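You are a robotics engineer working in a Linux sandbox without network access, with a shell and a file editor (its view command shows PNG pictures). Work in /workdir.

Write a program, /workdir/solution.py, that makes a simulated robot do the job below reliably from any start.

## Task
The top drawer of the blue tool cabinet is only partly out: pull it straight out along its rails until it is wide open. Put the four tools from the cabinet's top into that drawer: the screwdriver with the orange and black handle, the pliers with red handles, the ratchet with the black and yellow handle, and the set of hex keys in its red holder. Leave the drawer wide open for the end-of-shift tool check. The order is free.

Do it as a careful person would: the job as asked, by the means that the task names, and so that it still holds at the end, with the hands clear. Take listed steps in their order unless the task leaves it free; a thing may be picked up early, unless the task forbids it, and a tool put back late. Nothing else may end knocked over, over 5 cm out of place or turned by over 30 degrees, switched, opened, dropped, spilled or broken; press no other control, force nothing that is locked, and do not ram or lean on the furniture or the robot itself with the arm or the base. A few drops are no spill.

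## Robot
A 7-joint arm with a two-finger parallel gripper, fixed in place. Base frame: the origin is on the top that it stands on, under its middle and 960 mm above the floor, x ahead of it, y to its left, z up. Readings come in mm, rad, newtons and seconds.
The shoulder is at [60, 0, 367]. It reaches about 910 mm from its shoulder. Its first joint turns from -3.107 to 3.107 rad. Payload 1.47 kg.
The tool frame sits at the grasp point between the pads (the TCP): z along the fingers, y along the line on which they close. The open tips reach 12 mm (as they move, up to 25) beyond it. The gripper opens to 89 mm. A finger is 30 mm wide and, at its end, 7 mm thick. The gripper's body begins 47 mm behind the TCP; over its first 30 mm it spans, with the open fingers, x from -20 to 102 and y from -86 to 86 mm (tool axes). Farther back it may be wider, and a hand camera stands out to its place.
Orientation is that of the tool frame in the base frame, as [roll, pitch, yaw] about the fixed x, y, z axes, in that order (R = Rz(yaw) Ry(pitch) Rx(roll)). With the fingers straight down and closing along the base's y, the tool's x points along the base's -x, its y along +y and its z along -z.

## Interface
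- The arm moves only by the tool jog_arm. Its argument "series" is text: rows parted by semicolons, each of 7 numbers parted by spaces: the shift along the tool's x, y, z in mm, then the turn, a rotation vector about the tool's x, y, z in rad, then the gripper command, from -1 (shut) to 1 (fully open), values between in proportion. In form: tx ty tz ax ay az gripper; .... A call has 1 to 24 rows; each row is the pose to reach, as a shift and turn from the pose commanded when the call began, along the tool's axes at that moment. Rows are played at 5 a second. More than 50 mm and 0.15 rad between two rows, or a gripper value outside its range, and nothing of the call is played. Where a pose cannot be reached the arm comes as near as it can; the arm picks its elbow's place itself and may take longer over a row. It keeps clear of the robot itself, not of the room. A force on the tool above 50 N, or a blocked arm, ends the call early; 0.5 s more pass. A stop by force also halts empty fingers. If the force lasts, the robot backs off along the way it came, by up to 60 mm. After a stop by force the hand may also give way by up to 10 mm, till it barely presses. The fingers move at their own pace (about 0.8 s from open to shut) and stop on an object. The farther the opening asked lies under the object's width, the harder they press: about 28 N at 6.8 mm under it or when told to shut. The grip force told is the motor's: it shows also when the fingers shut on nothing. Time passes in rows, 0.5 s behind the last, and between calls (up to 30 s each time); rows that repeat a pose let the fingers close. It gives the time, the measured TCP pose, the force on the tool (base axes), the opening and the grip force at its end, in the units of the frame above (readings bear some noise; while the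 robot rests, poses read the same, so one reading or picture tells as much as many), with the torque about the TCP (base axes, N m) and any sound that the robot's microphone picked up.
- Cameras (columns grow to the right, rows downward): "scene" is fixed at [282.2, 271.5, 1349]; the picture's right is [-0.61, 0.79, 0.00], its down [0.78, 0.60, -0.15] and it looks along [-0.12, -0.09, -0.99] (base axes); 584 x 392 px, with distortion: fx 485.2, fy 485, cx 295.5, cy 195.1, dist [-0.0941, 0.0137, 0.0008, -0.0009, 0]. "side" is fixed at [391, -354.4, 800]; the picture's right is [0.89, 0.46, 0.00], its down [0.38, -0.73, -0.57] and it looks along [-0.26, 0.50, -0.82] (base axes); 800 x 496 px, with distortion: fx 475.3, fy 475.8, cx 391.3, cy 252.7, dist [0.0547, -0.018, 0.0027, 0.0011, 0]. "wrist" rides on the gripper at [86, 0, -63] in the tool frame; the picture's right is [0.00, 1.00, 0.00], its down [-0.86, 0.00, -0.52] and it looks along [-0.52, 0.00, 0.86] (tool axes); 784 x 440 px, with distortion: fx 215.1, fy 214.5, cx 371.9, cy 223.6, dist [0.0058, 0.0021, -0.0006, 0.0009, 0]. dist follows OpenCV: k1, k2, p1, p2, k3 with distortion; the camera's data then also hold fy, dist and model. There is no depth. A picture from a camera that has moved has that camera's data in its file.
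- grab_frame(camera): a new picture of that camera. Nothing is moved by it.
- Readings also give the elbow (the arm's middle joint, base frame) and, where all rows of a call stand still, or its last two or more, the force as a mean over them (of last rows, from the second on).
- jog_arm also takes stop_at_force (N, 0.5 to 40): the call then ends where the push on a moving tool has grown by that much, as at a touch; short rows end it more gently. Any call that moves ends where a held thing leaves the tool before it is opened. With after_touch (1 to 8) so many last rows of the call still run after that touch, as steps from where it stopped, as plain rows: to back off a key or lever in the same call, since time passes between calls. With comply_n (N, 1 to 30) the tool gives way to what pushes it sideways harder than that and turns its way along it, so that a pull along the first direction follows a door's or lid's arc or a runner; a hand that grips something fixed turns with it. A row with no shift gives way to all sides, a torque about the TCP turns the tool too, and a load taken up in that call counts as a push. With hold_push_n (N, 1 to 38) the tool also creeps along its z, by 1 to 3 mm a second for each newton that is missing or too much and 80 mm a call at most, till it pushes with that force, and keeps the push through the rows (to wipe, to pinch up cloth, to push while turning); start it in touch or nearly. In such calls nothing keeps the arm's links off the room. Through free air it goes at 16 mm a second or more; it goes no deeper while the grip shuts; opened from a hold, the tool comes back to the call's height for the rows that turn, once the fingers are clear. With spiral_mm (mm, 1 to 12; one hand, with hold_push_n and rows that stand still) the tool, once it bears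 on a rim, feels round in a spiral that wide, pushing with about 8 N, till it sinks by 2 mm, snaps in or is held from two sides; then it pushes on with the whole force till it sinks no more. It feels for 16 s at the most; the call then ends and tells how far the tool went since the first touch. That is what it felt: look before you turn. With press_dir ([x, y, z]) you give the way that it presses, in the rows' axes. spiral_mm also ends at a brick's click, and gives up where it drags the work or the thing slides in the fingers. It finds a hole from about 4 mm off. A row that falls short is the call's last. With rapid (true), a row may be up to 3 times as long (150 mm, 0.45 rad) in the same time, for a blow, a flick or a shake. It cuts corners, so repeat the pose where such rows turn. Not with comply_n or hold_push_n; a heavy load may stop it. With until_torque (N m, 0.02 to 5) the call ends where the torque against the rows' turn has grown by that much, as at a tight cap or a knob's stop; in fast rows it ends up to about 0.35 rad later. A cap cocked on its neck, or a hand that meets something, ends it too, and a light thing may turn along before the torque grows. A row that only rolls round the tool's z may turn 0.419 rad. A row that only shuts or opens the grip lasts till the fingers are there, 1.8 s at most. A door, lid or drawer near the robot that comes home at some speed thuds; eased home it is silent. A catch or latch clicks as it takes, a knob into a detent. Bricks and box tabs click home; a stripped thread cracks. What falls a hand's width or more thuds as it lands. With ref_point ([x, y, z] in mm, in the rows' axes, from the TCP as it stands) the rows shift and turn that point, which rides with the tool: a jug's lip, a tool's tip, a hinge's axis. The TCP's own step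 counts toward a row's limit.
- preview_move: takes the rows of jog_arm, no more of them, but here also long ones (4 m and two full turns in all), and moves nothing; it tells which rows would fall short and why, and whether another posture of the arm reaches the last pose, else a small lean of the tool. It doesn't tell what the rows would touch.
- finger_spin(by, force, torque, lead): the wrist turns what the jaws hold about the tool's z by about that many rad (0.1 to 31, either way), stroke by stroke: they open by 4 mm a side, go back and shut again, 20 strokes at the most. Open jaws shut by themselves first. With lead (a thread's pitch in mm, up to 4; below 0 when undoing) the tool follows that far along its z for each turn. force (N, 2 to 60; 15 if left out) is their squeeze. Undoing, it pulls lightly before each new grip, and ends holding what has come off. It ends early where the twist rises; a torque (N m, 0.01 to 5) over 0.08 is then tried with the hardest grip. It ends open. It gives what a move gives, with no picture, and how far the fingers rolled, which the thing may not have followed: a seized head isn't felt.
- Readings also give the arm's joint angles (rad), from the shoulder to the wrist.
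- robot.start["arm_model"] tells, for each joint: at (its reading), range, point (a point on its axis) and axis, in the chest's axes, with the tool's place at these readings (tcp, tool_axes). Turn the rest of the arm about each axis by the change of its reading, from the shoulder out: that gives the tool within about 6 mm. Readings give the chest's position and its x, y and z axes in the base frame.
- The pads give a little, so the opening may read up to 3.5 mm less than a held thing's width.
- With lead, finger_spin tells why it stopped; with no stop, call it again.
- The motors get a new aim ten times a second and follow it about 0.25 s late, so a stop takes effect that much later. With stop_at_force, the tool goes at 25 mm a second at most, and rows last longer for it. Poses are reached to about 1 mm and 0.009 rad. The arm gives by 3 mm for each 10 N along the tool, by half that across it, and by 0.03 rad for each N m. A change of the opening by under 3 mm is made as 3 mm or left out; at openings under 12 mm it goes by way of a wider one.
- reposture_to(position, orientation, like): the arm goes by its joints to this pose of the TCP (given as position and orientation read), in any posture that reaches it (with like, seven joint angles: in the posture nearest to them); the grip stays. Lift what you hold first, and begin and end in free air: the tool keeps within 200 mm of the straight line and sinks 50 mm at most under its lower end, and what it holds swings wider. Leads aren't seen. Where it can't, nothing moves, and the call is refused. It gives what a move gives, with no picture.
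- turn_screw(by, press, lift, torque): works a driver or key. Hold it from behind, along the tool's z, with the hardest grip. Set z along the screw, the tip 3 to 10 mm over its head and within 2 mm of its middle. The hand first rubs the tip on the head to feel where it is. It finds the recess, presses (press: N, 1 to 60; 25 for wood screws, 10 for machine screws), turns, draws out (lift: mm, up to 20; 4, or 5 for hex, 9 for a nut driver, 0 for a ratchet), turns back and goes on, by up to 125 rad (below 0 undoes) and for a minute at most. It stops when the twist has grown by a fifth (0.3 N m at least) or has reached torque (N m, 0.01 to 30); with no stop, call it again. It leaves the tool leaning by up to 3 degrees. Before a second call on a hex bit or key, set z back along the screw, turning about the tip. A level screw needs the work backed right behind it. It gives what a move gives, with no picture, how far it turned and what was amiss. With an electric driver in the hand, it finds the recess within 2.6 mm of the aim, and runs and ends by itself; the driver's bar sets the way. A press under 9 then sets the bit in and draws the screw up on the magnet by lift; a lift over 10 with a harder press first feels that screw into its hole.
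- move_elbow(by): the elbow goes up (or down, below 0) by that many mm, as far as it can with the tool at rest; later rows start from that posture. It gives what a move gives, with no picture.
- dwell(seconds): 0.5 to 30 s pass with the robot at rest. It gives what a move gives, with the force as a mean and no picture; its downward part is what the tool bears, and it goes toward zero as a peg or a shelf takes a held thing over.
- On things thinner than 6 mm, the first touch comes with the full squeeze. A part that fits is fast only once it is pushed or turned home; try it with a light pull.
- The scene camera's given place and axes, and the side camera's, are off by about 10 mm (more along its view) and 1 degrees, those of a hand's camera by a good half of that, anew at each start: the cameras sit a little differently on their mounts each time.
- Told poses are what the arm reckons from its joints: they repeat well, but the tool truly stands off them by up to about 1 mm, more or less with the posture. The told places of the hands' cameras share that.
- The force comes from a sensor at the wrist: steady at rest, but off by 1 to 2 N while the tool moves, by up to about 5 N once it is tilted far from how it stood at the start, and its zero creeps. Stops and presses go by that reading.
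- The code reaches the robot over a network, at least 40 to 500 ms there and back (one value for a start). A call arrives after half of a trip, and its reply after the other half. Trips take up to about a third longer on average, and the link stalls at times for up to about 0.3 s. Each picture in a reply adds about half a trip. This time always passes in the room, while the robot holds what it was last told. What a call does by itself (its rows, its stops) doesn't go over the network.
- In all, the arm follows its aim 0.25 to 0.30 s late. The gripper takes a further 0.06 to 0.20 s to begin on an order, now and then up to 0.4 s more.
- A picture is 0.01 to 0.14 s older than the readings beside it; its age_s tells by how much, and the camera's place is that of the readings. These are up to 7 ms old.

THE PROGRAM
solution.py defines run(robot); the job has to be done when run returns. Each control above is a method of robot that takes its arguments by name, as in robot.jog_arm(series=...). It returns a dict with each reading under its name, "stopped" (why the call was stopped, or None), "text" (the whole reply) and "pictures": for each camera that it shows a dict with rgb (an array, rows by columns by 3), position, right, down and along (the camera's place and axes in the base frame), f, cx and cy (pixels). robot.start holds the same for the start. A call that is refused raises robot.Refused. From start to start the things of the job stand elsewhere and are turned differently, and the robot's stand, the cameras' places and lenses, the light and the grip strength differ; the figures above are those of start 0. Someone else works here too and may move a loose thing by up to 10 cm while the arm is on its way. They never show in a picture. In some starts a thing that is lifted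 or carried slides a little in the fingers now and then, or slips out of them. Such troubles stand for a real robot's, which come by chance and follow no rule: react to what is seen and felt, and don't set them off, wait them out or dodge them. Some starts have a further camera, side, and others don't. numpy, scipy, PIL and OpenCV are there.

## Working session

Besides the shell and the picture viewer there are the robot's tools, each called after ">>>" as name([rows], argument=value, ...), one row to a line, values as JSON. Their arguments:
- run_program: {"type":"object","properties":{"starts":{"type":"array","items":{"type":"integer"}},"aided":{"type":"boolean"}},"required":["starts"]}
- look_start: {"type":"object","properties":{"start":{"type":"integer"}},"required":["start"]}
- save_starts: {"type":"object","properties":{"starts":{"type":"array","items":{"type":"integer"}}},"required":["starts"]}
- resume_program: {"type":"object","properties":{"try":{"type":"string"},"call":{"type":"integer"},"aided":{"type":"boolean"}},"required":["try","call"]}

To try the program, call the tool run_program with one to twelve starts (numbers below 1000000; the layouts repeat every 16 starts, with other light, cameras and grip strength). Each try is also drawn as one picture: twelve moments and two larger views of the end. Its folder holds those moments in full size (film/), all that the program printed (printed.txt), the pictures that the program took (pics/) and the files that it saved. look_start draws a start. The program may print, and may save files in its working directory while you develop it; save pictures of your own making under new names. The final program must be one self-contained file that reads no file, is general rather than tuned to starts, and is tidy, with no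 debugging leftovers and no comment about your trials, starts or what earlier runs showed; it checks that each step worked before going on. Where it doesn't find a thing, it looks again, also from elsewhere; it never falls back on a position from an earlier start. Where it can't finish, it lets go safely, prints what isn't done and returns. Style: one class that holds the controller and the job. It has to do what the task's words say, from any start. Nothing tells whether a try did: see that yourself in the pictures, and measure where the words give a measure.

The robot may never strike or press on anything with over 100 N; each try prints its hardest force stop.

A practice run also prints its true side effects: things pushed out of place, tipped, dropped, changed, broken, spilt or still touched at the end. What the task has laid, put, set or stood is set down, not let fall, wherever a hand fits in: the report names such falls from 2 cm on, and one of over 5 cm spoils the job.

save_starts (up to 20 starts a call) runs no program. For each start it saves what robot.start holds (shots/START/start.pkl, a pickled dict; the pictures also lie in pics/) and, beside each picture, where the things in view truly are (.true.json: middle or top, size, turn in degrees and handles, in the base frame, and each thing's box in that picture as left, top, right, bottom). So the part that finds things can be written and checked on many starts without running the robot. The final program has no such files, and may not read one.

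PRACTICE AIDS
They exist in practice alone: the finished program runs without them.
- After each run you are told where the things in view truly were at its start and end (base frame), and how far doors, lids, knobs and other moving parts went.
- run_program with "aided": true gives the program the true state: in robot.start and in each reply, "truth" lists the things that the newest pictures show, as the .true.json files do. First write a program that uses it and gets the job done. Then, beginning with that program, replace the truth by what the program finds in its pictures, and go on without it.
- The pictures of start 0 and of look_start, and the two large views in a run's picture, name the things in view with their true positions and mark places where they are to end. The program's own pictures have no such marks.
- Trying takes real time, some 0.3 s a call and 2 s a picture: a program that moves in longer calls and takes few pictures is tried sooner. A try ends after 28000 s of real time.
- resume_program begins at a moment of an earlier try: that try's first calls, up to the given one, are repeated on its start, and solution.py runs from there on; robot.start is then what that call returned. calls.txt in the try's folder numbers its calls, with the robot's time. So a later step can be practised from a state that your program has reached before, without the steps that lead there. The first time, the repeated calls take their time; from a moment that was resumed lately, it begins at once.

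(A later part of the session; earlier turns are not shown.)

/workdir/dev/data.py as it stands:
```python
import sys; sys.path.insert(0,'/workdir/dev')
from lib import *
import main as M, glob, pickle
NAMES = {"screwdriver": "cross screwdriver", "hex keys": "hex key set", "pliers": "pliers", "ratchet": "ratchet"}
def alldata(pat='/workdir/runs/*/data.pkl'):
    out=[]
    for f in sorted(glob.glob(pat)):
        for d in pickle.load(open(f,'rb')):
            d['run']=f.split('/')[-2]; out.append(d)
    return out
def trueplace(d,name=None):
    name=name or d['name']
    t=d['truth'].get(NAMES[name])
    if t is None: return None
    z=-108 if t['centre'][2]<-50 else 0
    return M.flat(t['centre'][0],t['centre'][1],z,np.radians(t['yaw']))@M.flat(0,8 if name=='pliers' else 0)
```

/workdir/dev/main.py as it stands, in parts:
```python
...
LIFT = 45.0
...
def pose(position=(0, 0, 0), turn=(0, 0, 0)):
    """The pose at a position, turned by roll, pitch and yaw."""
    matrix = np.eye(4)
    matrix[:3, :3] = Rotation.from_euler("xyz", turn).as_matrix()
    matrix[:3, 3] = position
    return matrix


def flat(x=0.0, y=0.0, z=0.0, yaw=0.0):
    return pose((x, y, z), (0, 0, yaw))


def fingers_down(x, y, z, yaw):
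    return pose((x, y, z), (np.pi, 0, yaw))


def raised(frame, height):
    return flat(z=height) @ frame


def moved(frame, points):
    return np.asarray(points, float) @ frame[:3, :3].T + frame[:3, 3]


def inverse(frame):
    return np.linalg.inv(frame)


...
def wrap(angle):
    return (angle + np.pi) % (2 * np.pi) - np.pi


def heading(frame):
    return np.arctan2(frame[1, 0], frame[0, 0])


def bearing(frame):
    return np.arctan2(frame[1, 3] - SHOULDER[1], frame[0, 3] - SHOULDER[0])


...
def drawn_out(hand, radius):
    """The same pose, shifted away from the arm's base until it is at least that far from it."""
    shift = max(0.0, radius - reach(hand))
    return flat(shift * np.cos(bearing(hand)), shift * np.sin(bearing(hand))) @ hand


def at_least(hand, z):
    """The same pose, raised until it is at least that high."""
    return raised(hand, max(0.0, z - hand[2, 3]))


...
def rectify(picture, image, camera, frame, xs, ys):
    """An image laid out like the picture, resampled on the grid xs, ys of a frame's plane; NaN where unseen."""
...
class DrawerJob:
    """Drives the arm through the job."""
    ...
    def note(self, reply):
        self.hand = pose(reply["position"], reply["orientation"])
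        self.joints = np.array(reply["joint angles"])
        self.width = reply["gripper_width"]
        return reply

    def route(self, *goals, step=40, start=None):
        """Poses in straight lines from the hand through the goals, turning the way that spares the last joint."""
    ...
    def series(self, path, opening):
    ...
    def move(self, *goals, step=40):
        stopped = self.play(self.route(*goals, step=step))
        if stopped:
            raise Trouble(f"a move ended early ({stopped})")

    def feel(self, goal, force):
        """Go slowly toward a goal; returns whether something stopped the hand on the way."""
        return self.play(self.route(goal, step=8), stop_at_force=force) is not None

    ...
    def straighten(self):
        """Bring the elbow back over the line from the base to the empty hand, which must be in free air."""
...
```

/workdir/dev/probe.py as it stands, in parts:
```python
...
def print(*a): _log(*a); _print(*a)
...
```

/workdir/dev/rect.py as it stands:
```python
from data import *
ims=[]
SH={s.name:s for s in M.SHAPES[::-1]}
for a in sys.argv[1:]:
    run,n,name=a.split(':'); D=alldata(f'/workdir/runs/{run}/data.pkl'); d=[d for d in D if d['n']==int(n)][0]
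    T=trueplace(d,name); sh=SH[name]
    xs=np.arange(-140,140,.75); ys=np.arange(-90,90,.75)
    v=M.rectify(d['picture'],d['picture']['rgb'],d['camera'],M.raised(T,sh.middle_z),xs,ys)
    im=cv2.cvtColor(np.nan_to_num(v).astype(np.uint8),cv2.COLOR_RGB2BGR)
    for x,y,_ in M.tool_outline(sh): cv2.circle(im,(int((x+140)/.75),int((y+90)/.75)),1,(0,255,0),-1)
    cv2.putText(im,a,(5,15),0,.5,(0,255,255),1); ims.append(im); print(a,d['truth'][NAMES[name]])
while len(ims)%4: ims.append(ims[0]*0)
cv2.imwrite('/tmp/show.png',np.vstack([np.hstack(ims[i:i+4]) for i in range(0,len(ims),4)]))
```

```bash
cd /workdir && cat dev/main.py dev/probe.py > solution.py; sed -n 18,90p runs/023_start0/log.txt | cut -c1-220; ls runs/023_start0 runs/023_start0/film
```

```text
  drawer True 374.5 375.0
  21 jog_ t48 [417  -2 220] q [ 0.1 -0.2 -0.1  2.6 -0.   0.7  0. ] F [0.4 0.2 0. ] w 88.8 
  22 see hex keys/0 0.66 [ 259. -118.    0.] 89 err 0.0 -0.4 0.5 truez 14.0 tilt 0
  22 see hex keys/1 0.53 [ 287. -118.    0.] 88 err 0.9 -27.7 -0.5 truez 14.0 tilt 0
  22 see screwdriver/2 0.81 [471.  95.   0.] -110 err -0.6 -0.1 1.5 truez 15.0 tilt 0
  22 see ratchet/3 0.58 [ 392. -118.    0.] 130 err -0.0 -2.8 0.5 truez 16.0 tilt 0
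  22 see pliers/4 0.86 [251.  90.   0.] -161 err -1.2 0.3 -1.5 truez 8.0 tilt 1
  22 see pliers/5 0.50 [251.  93.   0.] -158 err -2.4 -2.5 1.5 truez 8.0 tilt 1
  22 see pliers/6 0.42 [252.  81.   0.] -170 err 1.0 8.2 -10.5 truez 8.0 tilt 1
  22 see pliers/7 0.42 [249.  76.   0.] -174 err 5.7 12.7 -14.5 truez 8.0 tilt 1
STOW screwdriver
  grasp screwdriver [-42.  -0.  26.] [0.   0.   3.14] open 59 twist 0.91 
  24 jog_ t56 [485 132 126] q [ 0.3  0.3  0.   2.3 -0.   0.5 -0.9] F [0.4 0.  0.4] w 88.8 
  25 see screwdriver/2 0.70 [472.  96.   0.] -111 err -1.6 -0.1 0.5 truez 15.0 tilt 0
  grasp screwdriver [-42.   0.  26.] [0.   0.   3.14] open 59 twist 0.89 
  27 jog_ t59 [485 132 126] q [ 0.3  0.3  0.   2.3 -0.   0.5 -0.9] F [0.4 0.1 0.4] w 58.8 mean force: [0.41, 0.04, 0.32]
  28 jog_ t60 [488 135  71] q [ 0.3  0.4  0.   2.3 -0.   0.4 -0.9] F [0.6 0.3 0.4] w 58.8 
  29 jog_ t63 [486 135  25] q [ 0.3  0.6  0.   2.3 -0.1  0.3 -0.9] F [-0.1  0.   0.1] w 58.8 
  30 see screwdriver/2 0.47 [470.  94.   0.] -112 err 0.4 -1.1 -0.5 truez 15.0 tilt 0
  31 jog_ t65 [486 135  25] q [ 0.3  0.6  0.   2.3 -0.1  0.3 -0.9] F [0.2 0.  0.6] w 33.3 mean force: [0.04, 0.07, 0.33]
  33 jog_ t67 [486 134  70] q [ 0.3  0.4  0.   2.3 -0.   0.4 -0.9] F [ 0.3  0.  -0.9] w 33.3 
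  34 jog_ t70 [377 161  71] q [ 0.7  0.3 -0.2  2.7  0.2  0.2  0.3] F [ 0.4  0.  -0.6] w 33.3 
  35 jog_ t74 [372 490 -37] q [ 1.1  1.  -0.1  1.6  0.2  0.5  0.9] F [ 0.5  0.3 -0.6] w 33.3 
  36 jog_ t78 [373 490 -83] q [ 1.1  1.1 -0.1  1.6  0.2  0.4  0.9] F [ 0.8 -0.5  0.3] w 33.3 stopped in row 7: TOUCH
  37 jog_ t79 [373 490 -83] q [ 1.1  1.1 -0.1  1.6  0.2  0.5  0.9] F [ 0.3 -0.1 -0.1] w 51.1 mean force: [0.46, -0.23, -0.11]
  38 jog_ t80 [372 490 -38] q [ 1.1  1.  -0.1  1.6  0.2  0.5  0.9] F [0.2 0.1 0.3] w 51.1 
  39 jog_ t82 [373 490  47] q [ 1.1  0.8 -0.1  1.7  0.2  0.6  0.9] F [ 0.5 -0.1 -0.1] w 88.8 
  40 see screwdriver/2 0.73 [ 331.  490. -108.] -179 err -1.7 -0.8 0.5 truez -93.0 tilt 0
  41 jog_ t85 [372 491 119] q [ 1.1  0.7 -0.2  1.8  0.1  0.7  0.9] F [0.4 1.  0.4] w 88.8 
  42 jog_ t88 [418  -4 222] q [ 0.6 -0.3 -0.6  2.6 -0.2  0.8  0.1] F [ 0.   0.4 -0.3] w 88.8 
  43 repo t91 [418  -4 222] q [-0.  -0.2  0.   2.6  0.   0.8 -0. ] F [ 0.1 -0.2  0.2] w 88.8 
  44 see hex keys/0 0.64 [ 259. -118.    0.] 89 err 0.0 -0.4 0.5 truez 14.0 tilt 0
  44 see hex keys/1 0.53 [ 287. -119.    0.] 88 err -0.1 -27.6 -0.5 truez 14.0 tilt 0
  44 see ratchet/3 0.55 [ 393. -118.    0.] 129 err 0.0 -3.8 -0.5 truez 16.0 tilt 0
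  44 see pliers/4 0.85 [251.  90.   0.] -161 err -1.0 -0.5 -1.5 truez 8.0 tilt 1
  44 see pliers/5 0.50 [252.  93.   0.] -158 err -3.4 -2.4 1.5 truez 8.0 tilt 1
  44 see pliers/6 0.41 [252.  82.   0.] -170 err 0.8 7.7 -10.5 truez 8.0 tilt 1
  44 see pliers/7 0.41 [248.  75.   0.] -174 err 6.7 12.4 -14.5 truez 8.0 tilt 1
STOW pliers
  grasp pliers [ 0.   0.  23.9] [0.   0.   3.14] open 76 twist -0.12 
  46 jog_ t97 [304 116 124] q [ 0.3 -0.2  0.2  3.   0.1  0.4  0. ] F [0.2 0.4 1. ] w 88.8 
  47 see pliers/4 0.81 [250.  91.   0.] -160 err -1.1 -1.4 -0.5 truez 8.0 tilt 1
  grasp pliers [ 0.  -0.  23.9] [0.   0.   3.14] open 76 twist -0.11 
  49 jog_ t100 [304 116 124] q [ 0.3 -0.2  0.2  3.   0.1  0.4  0. ] F [0.5 0.2 0.6] w 77.0 mean force: [0.49, 0.18, 0.65]
  50 jog_ t101 [250  91  69] q [ 0.3  0.   0.2  3.1  0.  -0.   0.1] F [0.2 0.2 0.4] w 77.0 
  51 jog_ t104 [250  91  30] q [ 0.4  0.3  0.1  3.1  0.1 -0.2  0. ] F [ 0.  -0.3  1.6] w 77.3 stopped in row 6: TOUCH
Looking again: the fingers met something on their way down to the pliers.
  52 jog_ t105 [250  91  74] q [ 0.4 -0.   0.1  3.1  0.2  0.   0. ] F [0.2 0.1 0.3] w 77.0 
  53 jog_ t106 [304 117 120] q [ 0.3 -0.2  0.1  3.   0.1  0.3  0.1] F [ 0.3 -0.2  0.5] w 77.0 
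  54 jog_ t108 [415  -4 220] q [-0.  -0.2  0.   2.6 -0.   0.7 -0. ] F [ 0.1 -0.1 -0.1] w 88.8 
  55 see hex keys/0 0.65 [ 258. -118.    0.] 89 err 0.0 0.6 0.5 truez 14.0 tilt 0
  55 see hex keys/1 0.53 [ 287. -118.    0.] 88 err 0.9 -27.7 -0.5 truez 14.0 tilt 0
  55 see ratchet/3 0.56 [ 392. -118.    0.] 130 err -0.0 -2.8 0.5 truez 16.0 tilt 0
  55 see pliers/4 0.57 [253. -85.   0.] 87 err 177.5 61.1 169.5 truez 8.0 tilt 1
  55 see pliers/5 0.42 [251. -86.   0.] 85 err 178.2 59.0 167.5 truez 8.0 tilt 1
  55 see pliers/6 0.59 [179.  73.   0.] -97 err 11.4 6.7 -14.5 truez 8.0 tilt 1
  55 see pliers/7 0.62 [180.  84.   0.] -95 err 1.5 8.6 -12.5 truez 8.0 tilt 1
STOW hex keys
  grasp hex keys [ 0.   0.  25.6] [0.   0.   3.14] open 63 twist -1.06 
  57 jog_ t118 [ 292 -137  125] q [-0.5 -0.2 -0.1  3.  -0.   0.4  1.1] F [0.8 0.1 0.3] w 88.8 
  58 see hex keys/0 0.89 [ 258. -116.    0.] 89 err 2.0 0.6 0.5 truez 14.0 tilt 0
  grasp hex keys [ 0.  -0.  25.6] [0.   0.   3.14] open 63 twist -1.07 
  60 jog_ t121 [ 292 -137  125] q [-0.5 -0.2 -0.1  3.  -0.   0.4  1.1] F [0.5 0.2 0.3] w 62.9 mean force: [0.46, 0.24, 0.29]
  61 jog_ t122 [ 259 -116   71] q [-0.5  0.  -0.   3.1  0.1  0.   1. ] F [ 0.3 -0.4 -0.3] w 62.9 
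  62 jog_ t124 [ 259 -116   25] q [-0.6  0.4  0.1  3.   0.1 -0.2  1. ] F [0.6 0.3 0. ] w 62.9 
  63 see hex keys/0 0.81 [ 259. -116.    0.] 89 err 2.1 -0.4 0.5 truez 14.0 tilt 0
  64 jog_ t127 [ 259 -116   25] q [-0.6  0.4  0.1  3.   0.1 -0.2  1. ] F [1.3 0.  0.7] w 35.9 mean force: [0.63, 0.35, 1.24]
  66 jog_ t129 [ 258 -116   70] q [-0.4  0.1 -0.1  3.1  0.1  0.   1. ] F [ 0.4  0.2 -1.5] w 35.9 
  67 jog_ t133 [335 160  72] q [ 0.2  0.2  0.3  2.8 -0.3  0.2  0.8] F [ 0.6  0.6 -1.7] w 35.9 
  68 jog_ t137 [330 419 -39] q [ 0.8  0.9  0.2  2.  -0.4  0.3  1.3] F [ 0.8  0.  -1.4] w 35.9 
  69 jog_ t140 [333 420 -83] q [ 0.8  1.   0.1  1.9 -0.4  0.3  1.3] F [ 0.6  0.2 -2. ] w 35.9 stopped in row 7: TOUCH
  70 jog_ t141 [332 419 -83] q [ 0.8  1.   0.1  1.9 -0.4  0.2  1.3] F [ 0.6  0.  -0.1] w 54.4 mean force: [0.58, 0.0, -0.45]
  71 jog_ t142 [332 418 -38] q [ 0.8  0.9  0.1  2.  -0.4  0.3  1.3] F [0.8 0.3 0.4] w 54.4 
runs/023_start0:
calls.txt
data.pkl
film
film.png
log.txt
pics
printed.txt
solution.py

runs/023_start0/film:
00_0s.png
01_11s.png
02_32s.png
03_52s.png
04_75s.png
05_95s.png
06_122s.png
07_144s.png
08_176s.png
09_217s.png
10_259s.png
11_292s.png
```

View /workdir/runs/023_start0/film.png

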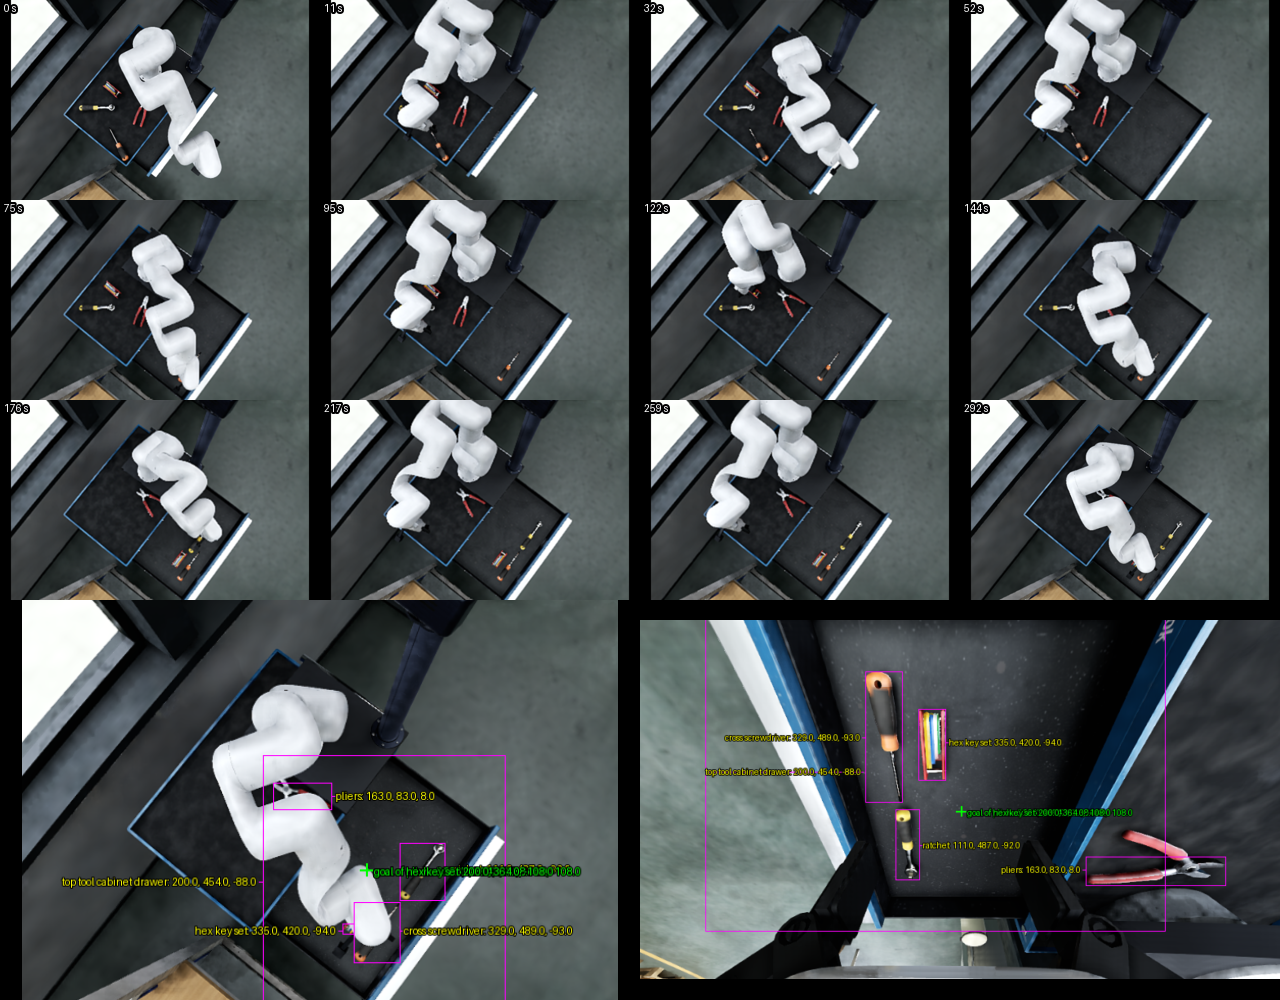

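```bash
cd /workdir && cat dev/show.py; grep -n "pliers" runs/023_start0/log.txt | sed -n 30,60p | cut -c1-150; sed -n 46,56p runs/023_start0/calls.txt | cut -c1-200; cd dev; python rect.py 023_start0:47:pliers 023_start0:55:pliers; cd ..; python - <<'E'
import cv2,numpy as np,glob
fs=sorted(glob.glob('runs/023_start0/pics/*wrist.png')); print(fs)
E
```

```text
import pickle,sys,cv2,numpy as np
D=pickle.load(open(sys.argv[1]+'/data.pkl','rb')); ns=list(map(int,sys.argv[2:]))
ims=[]
for n in ns:
    d=[d for d in D if d['n']==n][0]; im=cv2.cvtColor(np.ascontiguousarray(d['picture']['rgb']),cv2.COLOR_RGB2BGR)
    cv2.putText(im,str(n),(10,30),0,1,(0,255,0),2); ims.append(im)
if len(ims)%2: ims.append(ims[0]*0)
cv2.imwrite('/tmp/show.png',np.vstack([np.hstack(ims[i:i+2]) for i in range(0,len(ims),2)]))
135:  105 see pliers/7 0.62 [180.  82.   0.] -96 err 2.6 8.6 -13.5 truez 8.0 tilt 1
136:STOW pliers
137:Looking again: there was no room to grip the pliers.
140:  108 see pliers/5 0.41 [216. 149.   0.] 59 err -59.0 52.4 141.5 truez 8.0 tilt 1
141:  108 see pliers/6 0.61 [179.  72.   0.] -97 err 12.4 6.4 -14.5 truez 8.0 tilt 1
142:  108 see pliers/7 0.63 [180.  83.   0.] -95 err 2.4 8.4 -12.5 truez 8.0 tilt 1
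143:STOW pliers
144:Looking again: there was no room to grip the pliers.
147:  111 see pliers/6 0.60 [179.  72.   0.] -97 err 12.4 6.4 -14.5 truez 8.0 tilt 1
148:  111 see pliers/7 0.63 [181.  85.   0.] -95 err 0.6 9.7 -12.5 truez 8.0 tilt 1
149:STOW pliers
150:Looking again: there was no room to grip the pliers.
153:  114 see pliers/6 0.60 [179.  73.   0.] -97 err 11.4 6.7 -14.5 truez 8.0 tilt 1
154:  114 see pliers/7 0.62 [181.  84.   0.] -95 err 1.6 9.6 -12.5 truez 8.0 tilt 1
155:STOW pliers
156:Looking again: there was no room to grip the pliers.
159:  117 see pliers/5 0.40 [216. 149.   0.] 59 err -59.0 52.4 141.5 truez 8.0 tilt 1
160:  117 see pliers/6 0.60 [179.  73.   0.] -97 err 11.4 6.7 -14.5 truez 8.0 tilt 1
161:  117 see pliers/7 0.62 [181.  84.   0.] -95 err 1.6 9.6 -12.5 truez 8.0 tilt 1
162:STOW pliers
163:Looking again: there was no room to grip the pliers.
166:  120 see pliers/6 0.61 [180.  73.   0.] -97 err 11.5 7.2 -14.5 truez 8.0 tilt 1
167:  120 see pliers/7 0.64 [180.  83.   0.] -97 err 1.6 8.8 -14.5 truez 8.0 tilt 1
168:STOW pliers
169:Looking again: there was no room to grip the pliers.
172:  123 see pliers/5 0.40 [215. 149.   0.] 60 err -59.6 51.6 142.5 truez 8.0 tilt 1
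173:  123 see pliers/6 0.60 [178.  73.   0.] -98 err 11.6 5.7 -15.5 truez 8.0 tilt 1
174:  123 see pliers/7 0.64 [179.  83.   0.] -97 err 2.0 8.0 -14.5 truez 8.0 tilt 1
175:STOW pliers
176:Looking again: there was no room to grip the pliers.
187:Not done: the pliers didn't show in the drawer.
46 97.3 s jog_arm
47 97.7 s grab_frame
48 98.4 s preview_move
49 99.6 s jog_arm
50 101.0 s jog_arm
51 103.8 s jog_arm
52 105.2 s jog_arm
53 106.4 s jog_arm
54 108.4 s jog_arm
55 108.7 s grab_frame
56 114.8 s preview_move
023_start0:47:pliers {'name': 'pliers', 'centre': [247.0, 97.0, 8.0], 'size': [173.0, 40.0, 16.0], 'yaw': -160.0, 'tilt': 1, 'foot_top_z': [-2.0, 17.0], 'handles': [[287.0, 103.0, 7.0]]}
023_start0:55:pliers {'name': 'pliers', 'centre': [163.0, 83.0, 8.0], 'size': [173.0, 40.0, 16.0], 'yaw': -83.0, 'tilt': 1, 'foot_top_z': [-2.0, 17.0], 'handles': [[165.0, 124.0, 7.0]]}
['runs/023_start0/pics/000_wrist.png', 'runs/023_start0/pics/005_wrist.png', 'runs/023_start0/pics/008_wrist.png', 'runs/023_start0/pics/012_wrist.png', 'runs/023_start0/pics/026_wrist.png', 'runs/023_start0/pics/029_wrist.png', 'runs/023_start0/pics/033_wrist.png', 'runs/023_start0/pics/039_wrist.png', 'runs/023_start0/pics/052_wrist.png', 'runs/023_start0/pics/057_wrist.png', 'runs/023_start0/pics/061_wrist.png', 'runs/023_start0/pics/071_wrist.png', 'runs/023_start0/pics/075_wrist.png', 'runs/023_start0/pics/081_wrist.png', 'runs/023_start0/pics/094_wrist.png', 'runs/023_start0/pics/097_wrist.png', 'runs/023_start0/pics/101_wrist.png', 'runs/023_start0/pics/107_wrist.png', 'runs/023_start0/pics/119_wrist.png', 'runs/023_start0/pics/124_wrist.png', 'runs/023_start0/pics/128_wrist.png', 'runs/023_start0/pics/131_wrist.png', 'runs/023_start0/pics/135_wrist.png', 'runs/023_start0/pics/138_wrist.png',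 'runs/023_start0/pics/142_wrist.png', 'runs/023_start0/pics/145_wrist.png', 'runs/023_start0/pics/149_wrist.png', 'runs/023_start0/pics/152_wrist.png', 'runs/023_start0/pics/156_wrist.png', 'runs/023_start0/pics/159_wrist.png', 'runs/023_start0/pics/161_wrist.png', 'runs/023_start0/pics/163_wrist.png', 'runs/023_start0/pics/166_wrist.png']
```

View /workdir/runs/023_start0/film/09_217s.png

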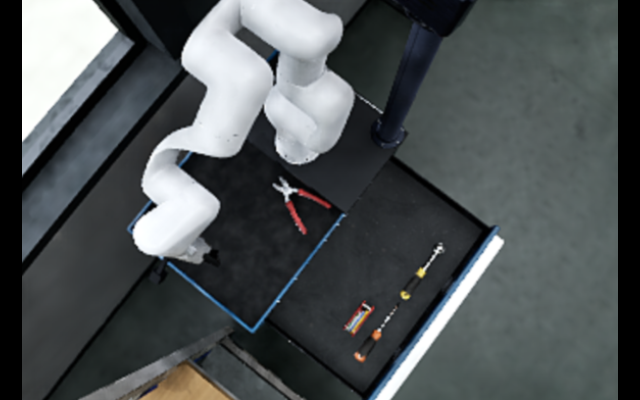

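```bash
cd /workdir && cat > /tmp/t.py <<'E'

def run(robot):
    np.set_printoptions(suppress=True, linewidth=200)
    def tr(rep): return [(t["centre"], t["yaw"]) for t in rep.get("truth", []) if t["name"] == "pliers"]
    print(robot.start["position"], tr(robot.grab_frame(camera="wrist")))
    for i in range(6):
        r = robot.jog_arm(series="0 0 7.5 0 0 0 0.72", stop_at_force=5)
        print(r["time_s"], r["position"], r["contact_force"], r["stopped"], tr(robot.grab_frame(camera="wrist")))
E
cat dev/main.py /tmp/t.py > solution.py
```

```text
(no output)
```

>>> resume_program(try="023_start0", call=50, aided=true)

```text
start 0: the program ran to its end; ended at 111 s after 13 calls; force stops 0; side effects: pliers/arm is still touched; picture: runs/024_start0/film.png
truly, at the start (base frame, mm): top tool cabinet drawer middle [200.0, 209.0, -88.0], slid to 130.0 (shut 0.0, open 375.0); cross screwdriver middle [471.0, 94.0, 15.0], turned -112.0 degrees; pliers middle [247.0, 97.0, 8.0], turned -160.0 degrees; ratchet middle [390.0, -120.0, 16.0], turned 129.0 degrees; hex key set middle [259.0, -118.0, 14.0], turned 88.0 degrees
truly, at the end (base frame, mm): top tool cabinet drawer middle [200.0, 454.0, -88.0], slid to 375.0 (shut 0.0, open 375.0); cross screwdriver middle [329.0, 489.0, -93.0], turned -180.0 degrees; top tool cabinet drawer inside top [200.0, 364.0, -108.0], turned -180.0 degrees; pliers middle [163.0, 83.0, 8.0], turned -83.0 degrees; ratchet middle [390.0, -120.0, 16.0], turned 129.0 degrees; hex key set middle [259.0, -118.0, 14.0], turned 88.0 degrees
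truly, parts that move: top tool cabinet drawer slides from 0 (shut) to 375 (open) mm: 130 at the start, 130 to 375 on the way, 375 at the end
[249.7, 91.0, 69.0] [([178.0, 84.0, 8.0], -82.0)]
102.6 [249.6, 91.0, 62.0] [0.6, 0.2, 0.6] None [([163.0, 83.0, 8.0], -83.0)]
104.2 [249.7, 90.7, 54.6] [0.4, 0.3, 0.2] None [([163.0, 83.0, 8.0], -83.0)]
105.7 [249.1, 90.9, 47.1] [0.3, 0.5, 0.4] None [([163.0, 83.0, 8.0], -83.0)]
107.2 [249.5, 91.0, 38.8] [0.2, -0.1, 0.4] None [([163.0, 83.0, 8.0], -83.0)]
108.7 [249.0, 91.0, 31.1] [0.6, 0.1, 0.3] None [([163.0, 83.0, 8.0], -83.0)]
110.4 [249.5, 91.2, 29.6] [0.4, -0.4, 1.5] stopped in row 1: the force on the tool changed by as much as was asked; the commanded pose now lies on the row's line, as far along as the tool got [([163.0, 83.0, 8.0], -83.0)]
```

```bash
cd /workdir/dev && cat > /tmp/r2.py <<'E'
import sys; sys.path.insert(0,'/workdir/dev')
from data import *
D=alldata('/workdir/runs/023_start0/data.pkl')
ims=[]
for n in 47,55,105:
    d=[d for d in D if d['n']==n][0]
    T=trueplace(d,'pliers')
    xs=np.arange(-120,120,.4); ys=np.arange(-70,110,.4)
    v=M.rectify(d['picture'],d['picture']['rgb'],d['camera'],M.raised(T,8),xs,ys)
    im=cv2.cvtColor(np.nan_to_num(v).astype(np.uint8),cv2.COLOR_RGB2BGR)
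    for x in range(-100,101,20):
        for y in range(-60,101,20): cv2.circle(im,(int((x+120)/.4),int((y+70)/.4)),3 if x==0 or y==0 else 1,(0,255,0),-1)
    ims.append(im)
cv2.imwrite('/tmp/show.png',np.hstack(ims))
E
python /tmp/r2.py
```

```text
(no output)
```

View /tmp/show.png

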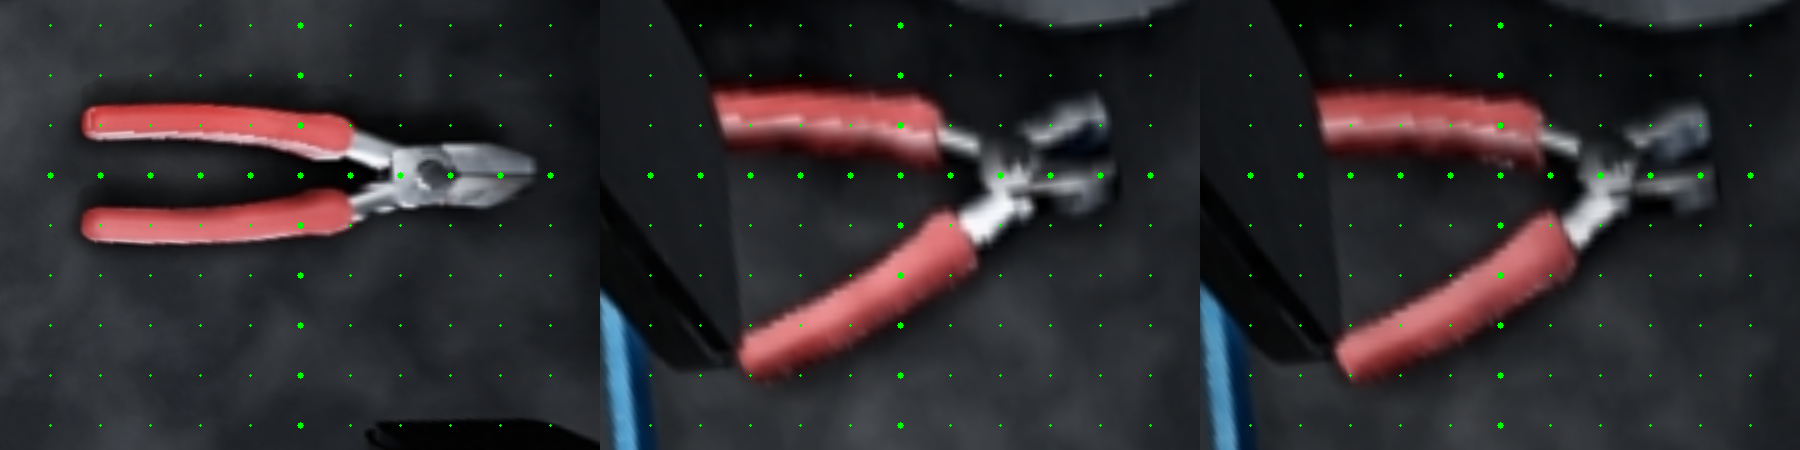

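```bash
cd /workdir && python - <<'E'
import cv2,numpy as np
a=cv2.imread('runs/023_start0/pics/000_side.png'); b=cv2.imread('runs/023_start0/pics/138_wrist.png')
g=lambda im:(255*(im/255.)**0.55).astype(np.uint8)
b=cv2.copyMakeBorder(b,0,a.shape[0]-b.shape[0],0,0,cv2.BORDER_CONSTANT)
cv2.imwrite('/tmp/show.png',np.hstack([g(a),g(b)]))
E
```

```text
(no output)
```

View /tmp/show.png

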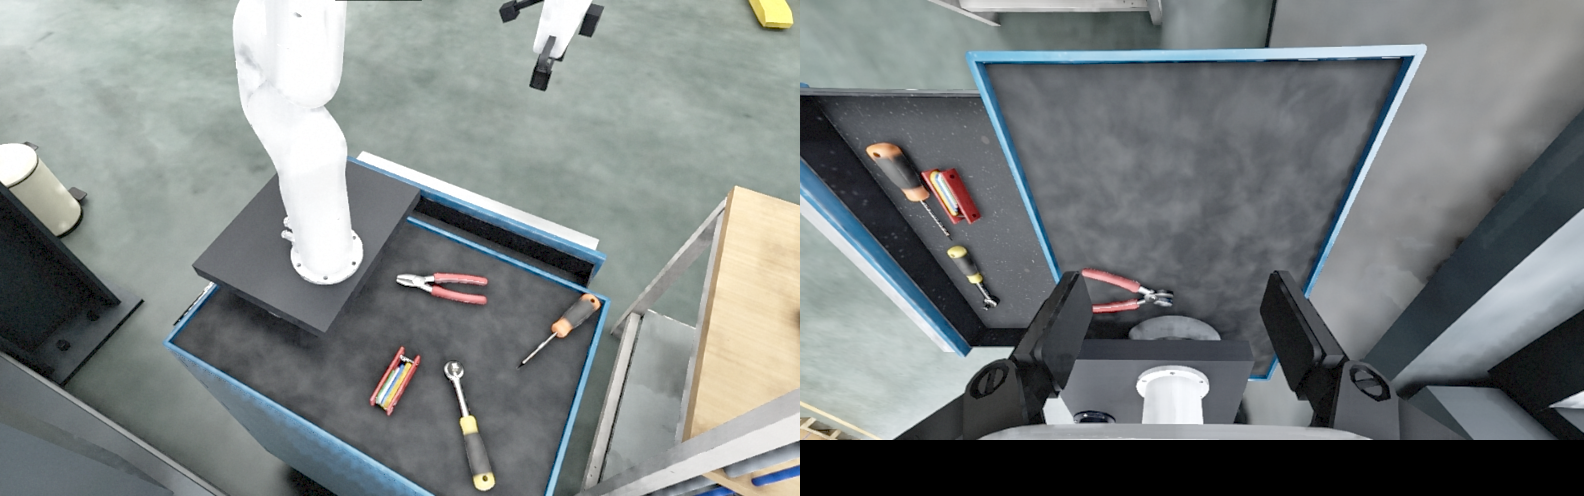

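```bash
cd /workdir && cat > /tmp/t.py <<'E'

def run(robot):
    np.set_printoptions(suppress=True, linewidth=200)
    job = DrawerJob(robot)
    job.move(fingers_down(400, 0, 200, 0)); job.straighten()
    why = {}
    for tw in 0, 1.57, -1.57:
      for y in -150, -75, 0, 75, 150:
        row = []
        for x in 150, 170, 190, 210, 230:
            s = ""
            for lean in 0, 0.2, 0.4, 0.6, 0.8:
                b = np.arctan2(y, x - 60)
                tip = flat(x, y, 3) @ pose(turn=(0, lean, 0)) @ fingers_down(0, 0, 24, tw + (b if abs(b) < 0 else 0))
                above = raised(tip, LIFT); view = drawn_out(raised(tip, 100), 270)
                path = job.route(view, above, tip)
                rows = path[::3] + path[-2:]
                t = robot.preview_move(series=job.series(rows, 0))["text"]
                ok = "would fall short" not in t
                s += "#" if ok else "."
                if not ok: why[t[18:140]] = (tw, x, y, lean)
            row.append(s)
        print(tw, y, row)
    for k, v in list(why.items())[::6]: print(v, k.replace("\n", " "))
E
cat dev/main.py /tmp/t.py > solution.py; cd dev; cat > /tmp/r3.py <<'E'
import sys; sys.path.insert(0,'/workdir/dev')
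from data import *
D=alldata('/workdir/runs/023_start0/data.pkl')
ims=[]
for n,z in (105,0),(105,100),(47,0):
    d=[d for d in D if d['n']==n][0]
    xs=np.arange(-60,240,.6); ys=np.arange(-200,250,.6)
    v=M.rectify(d['picture'],d['picture']['rgb'],d['camera'],M.flat(z=z),xs,ys)
    im=cv2.cvtColor((255*(np.nan_to_num(v)/255)**.55).astype(np.uint8),cv2.COLOR_RGB2BGR)
    for x in range(-50,240,50):
        for y in range(-200,251,50): cv2.circle(im,(int((x+60)/.6),int((y+200)/.6)),3 if x==0 or y==0 else 1,(0,255,0),-1)
    ims.append(im)
cv2.imwrite('/tmp/show.png',np.hstack(ims))
E
python /tmp/r3.py
```

```text
(no output)
```

>>> run_program(starts=[0], aided=true)

```text
start 0: the program ran to its end; ended at 116 s after 377 calls; force stops 0; side effects: none; picture: runs/025_start0/film.png
truly, at the start (base frame, mm): top tool cabinet drawer middle [200.0, 209.0, -88.0], slid to 130.0 (shut 0.0, open 375.0); cross screwdriver middle [471.0, 94.0, 15.0], turned -112.0 degrees; pliers middle [247.0, 97.0, 8.0], turned -160.0 degrees; ratchet middle [390.0, -120.0, 16.0], turned 129.0 degrees; hex key set middle [259.0, -118.0, 14.0], turned 88.0 degrees
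truly, at the end (base frame, mm): top tool cabinet drawer middle [200.0, 209.0, -88.0], slid to 130.0 (shut 0.0, open 375.0); cross screwdriver middle [471.0, 94.0, 15.0], turned -112.0 degrees; pliers middle [247.0, 97.0, 8.0], turned -160.0 degrees; ratchet middle [390.0, -120.0, 16.0], turned 129.0 degrees; hex key set middle [259.0, -118.0, 14.0], turned 88.0 degrees
truly, parts that move: top tool cabinet drawer slides from 0 (shut) to 375 (open) mm: 130 at the start, 130 to 130 on the way, 130 at the end
0 -150 ['.####', '#####', '#####', '#####', '#####']
0 -75 ['.####', '.####', '#####', '#####', '#####']
0 0 ['...##', '..###', '.####', '#####', '#####']
0 75 ['.####', '.####', '#####', '#####', '#####']
0 150 ['.####', '#####', '#####', '#####', '#####']
1.57 -150 ['...##', '..###', '#####', '#####', '#####']
1.57 -75 ['.....', '....#', '..###', '.####', '#####']
1.57 0 ['.....', '....#', '..###', '.####', '#####']
1.57 75 ['.....', '....#', '..###', '.####', '#####']
1.57 150 ['.....', '....#', '..###', '.####', '#####']
-1.57 -150 ['..###', '.####', '#####', '#####', '#####']
-1.57 -75 ['.....', '....#', '..###', '.####', '#####']
-1.57 0 ['.....', '....#', '..###', '.####', '#####']
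-1.57 75 ['.....', '....#', '..###', '.####', '#####']
-1.57 150 ['.....', '....#', '..###', '.####', '#####']
(0, 150, -150, 0) row 5, 6, 7 (row 5: the arm would meet the robot's body; short by 30.0 mm and 0.0 rad; no clear posture reaches the last p
(0, 170, 0, 0) row 3, 4, 5, 6 (row 3: joint 4 at its end (1 is at the shoulder); short by 30.0 mm and 0.0 rad; no clear posture reaches t
(1.57, 150, -150, 0) row 7, 8 (row 7: the arm would meet the robot's body; short by 17.0 mm and 0.0 rad; no clear posture reaches the last pose
(-1.57, 150, 75, 0.2) row 7, 8, 9 (row 7: the arm would meet the robot's body; short by 66.0 mm and 0.0 rad; no clear posture reaches the last p
(-1.57, 170, 75, 0.4) row 8, 9, 10 (row 8: the arm would meet the robot's body; short by 38.0 mm and 0.0 rad; no clear posture reaches the last 
(-1.57, 150, 0, 0.2) row 7, 8, 9 (row 7: the arm would meet the robot's body; short by 57.0 mm and 0.0 rad; no clear posture reaches the last p
(-1.57, 170, 0, 0.4) row 8, 9, 10 (row 8: the arm would meet the robot's body; short by 22.0 mm and 0.0 rad; no clear posture reaches the last 
(1.57, 190, 75, 0.2) row 7, 8, 9 (row 7: the arm would meet the robot's body; short by 14.0 mm and 0.0 rad; no clear posture reaches the last p
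(-1.57, 150, 150, 0.8) row 8, 9, 10 (row 8: the arm would meet the robot's body; short by 24.0 mm and 0.0 rad; no clear posture reaches the last 
(-1.57, 210, 150, 0) row 6, 7, 8 (row 6: the arm would meet the robot's body; short by 9.0 mm and 0.0 rad; no clear posture reaches the last po
```

View /tmp/show.png

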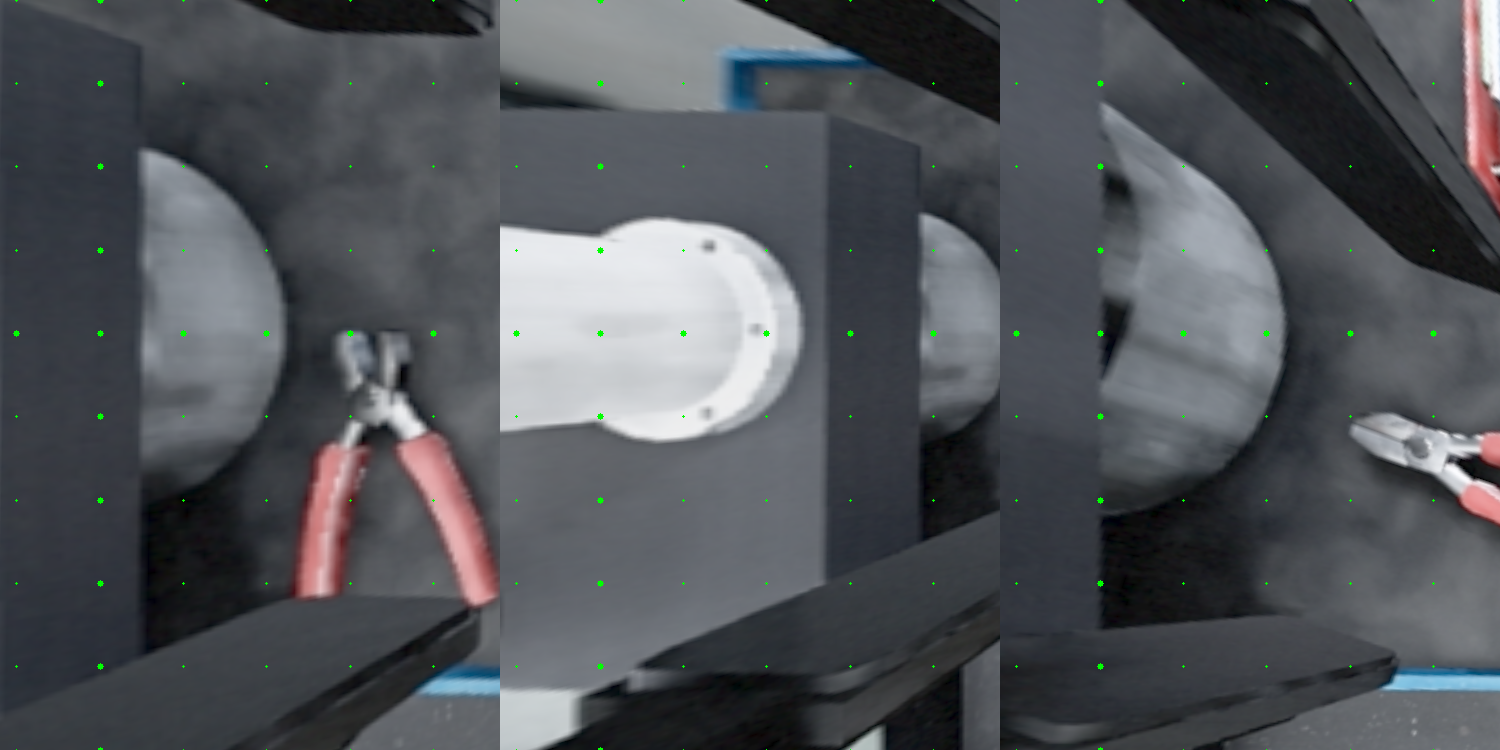

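```bash
cd /workdir && cat > /tmp/t.py <<'E'

def run(robot):
    np.set_printoptions(suppress=True, linewidth=200)
    job = DrawerJob(robot)
    job.move(fingers_down(400, 0, 200, 0)); job.straighten()
    def tr(name):
        t = [t for t in robot.grab_frame(camera="wrist")["truth"] if t["name"] == name]
        return t[0] if t else None
    truth = {t["name"]: t for t in robot.start["truth"]}
    for name, x, y, top in (("cross screwdriver", -50, 0, 31), ("pliers", 50, 8, 14), ("pliers", -10, -10, 16), ("ratchet", 36, 0, 17), ("ratchet", -40, 0, 27), ("hex key set", 0, 0, 28)):
      for sign in 1, -1:
        t = truth[name]
        place = flat(t["centre"][0], t["centre"][1], 0, np.radians(t["yaw"]))
        yaw = min((heading(place) + s * np.pi / 2 for s in (1, -1)), key=lambda a: abs(wrap(a - bearing(place))))
        spot = flat(*moved(place, (x, y, top)), yaw)
        hand = spot @ pose(turn=(0, 0.3 if sign > 0 else 0, 0)) @ fingers_down(0, 0, 24.5, 0)
        job.opening = 0
        job.move(at_least(job.hand, 130), at_least(hand, 130), raised(hand, 25))
        touched = job.feel(raised(hand, -12), 5)
        r = robot.dwell(seconds=0.5)
        dz = job.hand[2, 3] - hand[2, 3]
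        shift = flat(sign * 50 * np.cos(yaw), sign * 50 * np.sin(yaw))
        r2 = job.note(robot.jog_arm(series=job.series(job.route(shift @ raised(job.hand, -1), step=6), 0)))
        job.move(raised(job.hand, 100))
        t2 = tr(name) or t
        D = inverse(spot) @ flat(*t2["centre"]) ; D0 = inverse(spot) @ flat(*t["centre"])
        print(name, x, sign, touched, f"dz {dz:.1f}", r["contact_force"], r2["contact_force"], r2["stopped"], "moved", (D - D0)[:2, 3].round(), t2["yaw"] - t["yaw"], t2["tilt"])
        truth[name] = t2
E
cat dev/main.py /tmp/t.py > solution.py
```

```text
(no output)
```

>>> run_program(starts=[4], aided=true)

```text
start 4: the program crashed; ended at 44 s after 21 calls; force stops 0; side effects: none; picture: runs/026_start4/film.png
truly, at the start (base frame, mm): top tool cabinet drawer middle [360.0, 77.0, -88.0], slid to 130.0 (shut 0.0, open 375.0); cross screwdriver middle [447.0, -202.0, 15.0], turned -136.0 degrees; top tool cabinet drawer inside top [296.0, 13.0, -108.0], turned 135.0 degrees; pliers middle [268.0, 27.0, 8.0], turned -148.0 degrees; ratchet middle [356.0, -122.0, 16.0], turned -176.0 degrees; hex key set middle [150.0, -235.0, 14.0], turned 60.0 degrees
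truly, at the end (base frame, mm): top tool cabinet drawer middle [360.0, 77.0, -88.0], slid to 130.0 (shut 0.0, open 375.0); cross screwdriver middle [443.0, -198.0, 15.0], turned -136.0 degrees; top tool cabinet drawer inside top [296.0, 13.0, -108.0], turned 135.0 degrees; pliers middle [268.0, 27.0, 8.0], turned -147.0 degrees; ratchet middle [290.0, -126.0, 16.0], turned -176.0 degrees; hex key set middle [150.0, -235.0, 14.0], turned 60.0 degrees; second tool cabinet drawer middle [268.0, -15.0, -181.0], slid to 0.0 (shut 0.0, open 375.0); third tool cabinet drawer middle [268.0, -15.0, -275.0], slid to 0.0 (shut 0.0, open 375.0)
truly, parts that move: top tool cabinet drawer slides from 0 (shut) to 375 (open) mm: 130 at the start, 130 to 130 on the way, 130 at the end; second tool cabinet drawer slides from 0 (shut) to 375 (open) mm: 0 at the start, 0 to 0 on the way, 0 at the end; third tool cabinet drawer slides from 0 (shut) to 375 (open) mm: 0 at the start, 0 to 0 on the way, 0 at the end; fourth tool cabinet drawer slides from 0 (shut) to 375 (open) mm: 0 at the start, 0 to 0 on the way, 0 at the end
cross screwdriver -50 1 True dz -0.2 [0.6, 0.3, 0.4] [-0.2, 0.3, 0.2] None moved [0. 0.] 0.0 0
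cross screwdriver -50 -1 True dz -1.4 [-0.7, 0.1, 0.8] [0.1, 0.3, -0.2] None moved [-6. -0.] 0.0 22
pliers 50 1 True dz 0.3 [0.5, -0.1, 0.7] [-0.5, 0.9, -0.1] None moved [0. 0.] 1.0 1
Traceback (most recent call last):
  File "solution.py", line 898, in run
    job.move(at_least(job.hand, 130), at_least(hand, 130), raised(hand, 25))
    ~~~~~~~~^^^^^^^^^^^^^^^^^^^^^^^^^^^^^^^^^^^^^^^^^^^^^^^^^^^^^^^^^^^^^^^^
  File "solution.py", line 466, in move
    raise Trouble(f"a move ended early ({stopped})")
<run_path>.Trouble: a move ended early (stopped in row 3: the arm was blocked (upper arm on something outside); the commanded pose is now the measured one)
```

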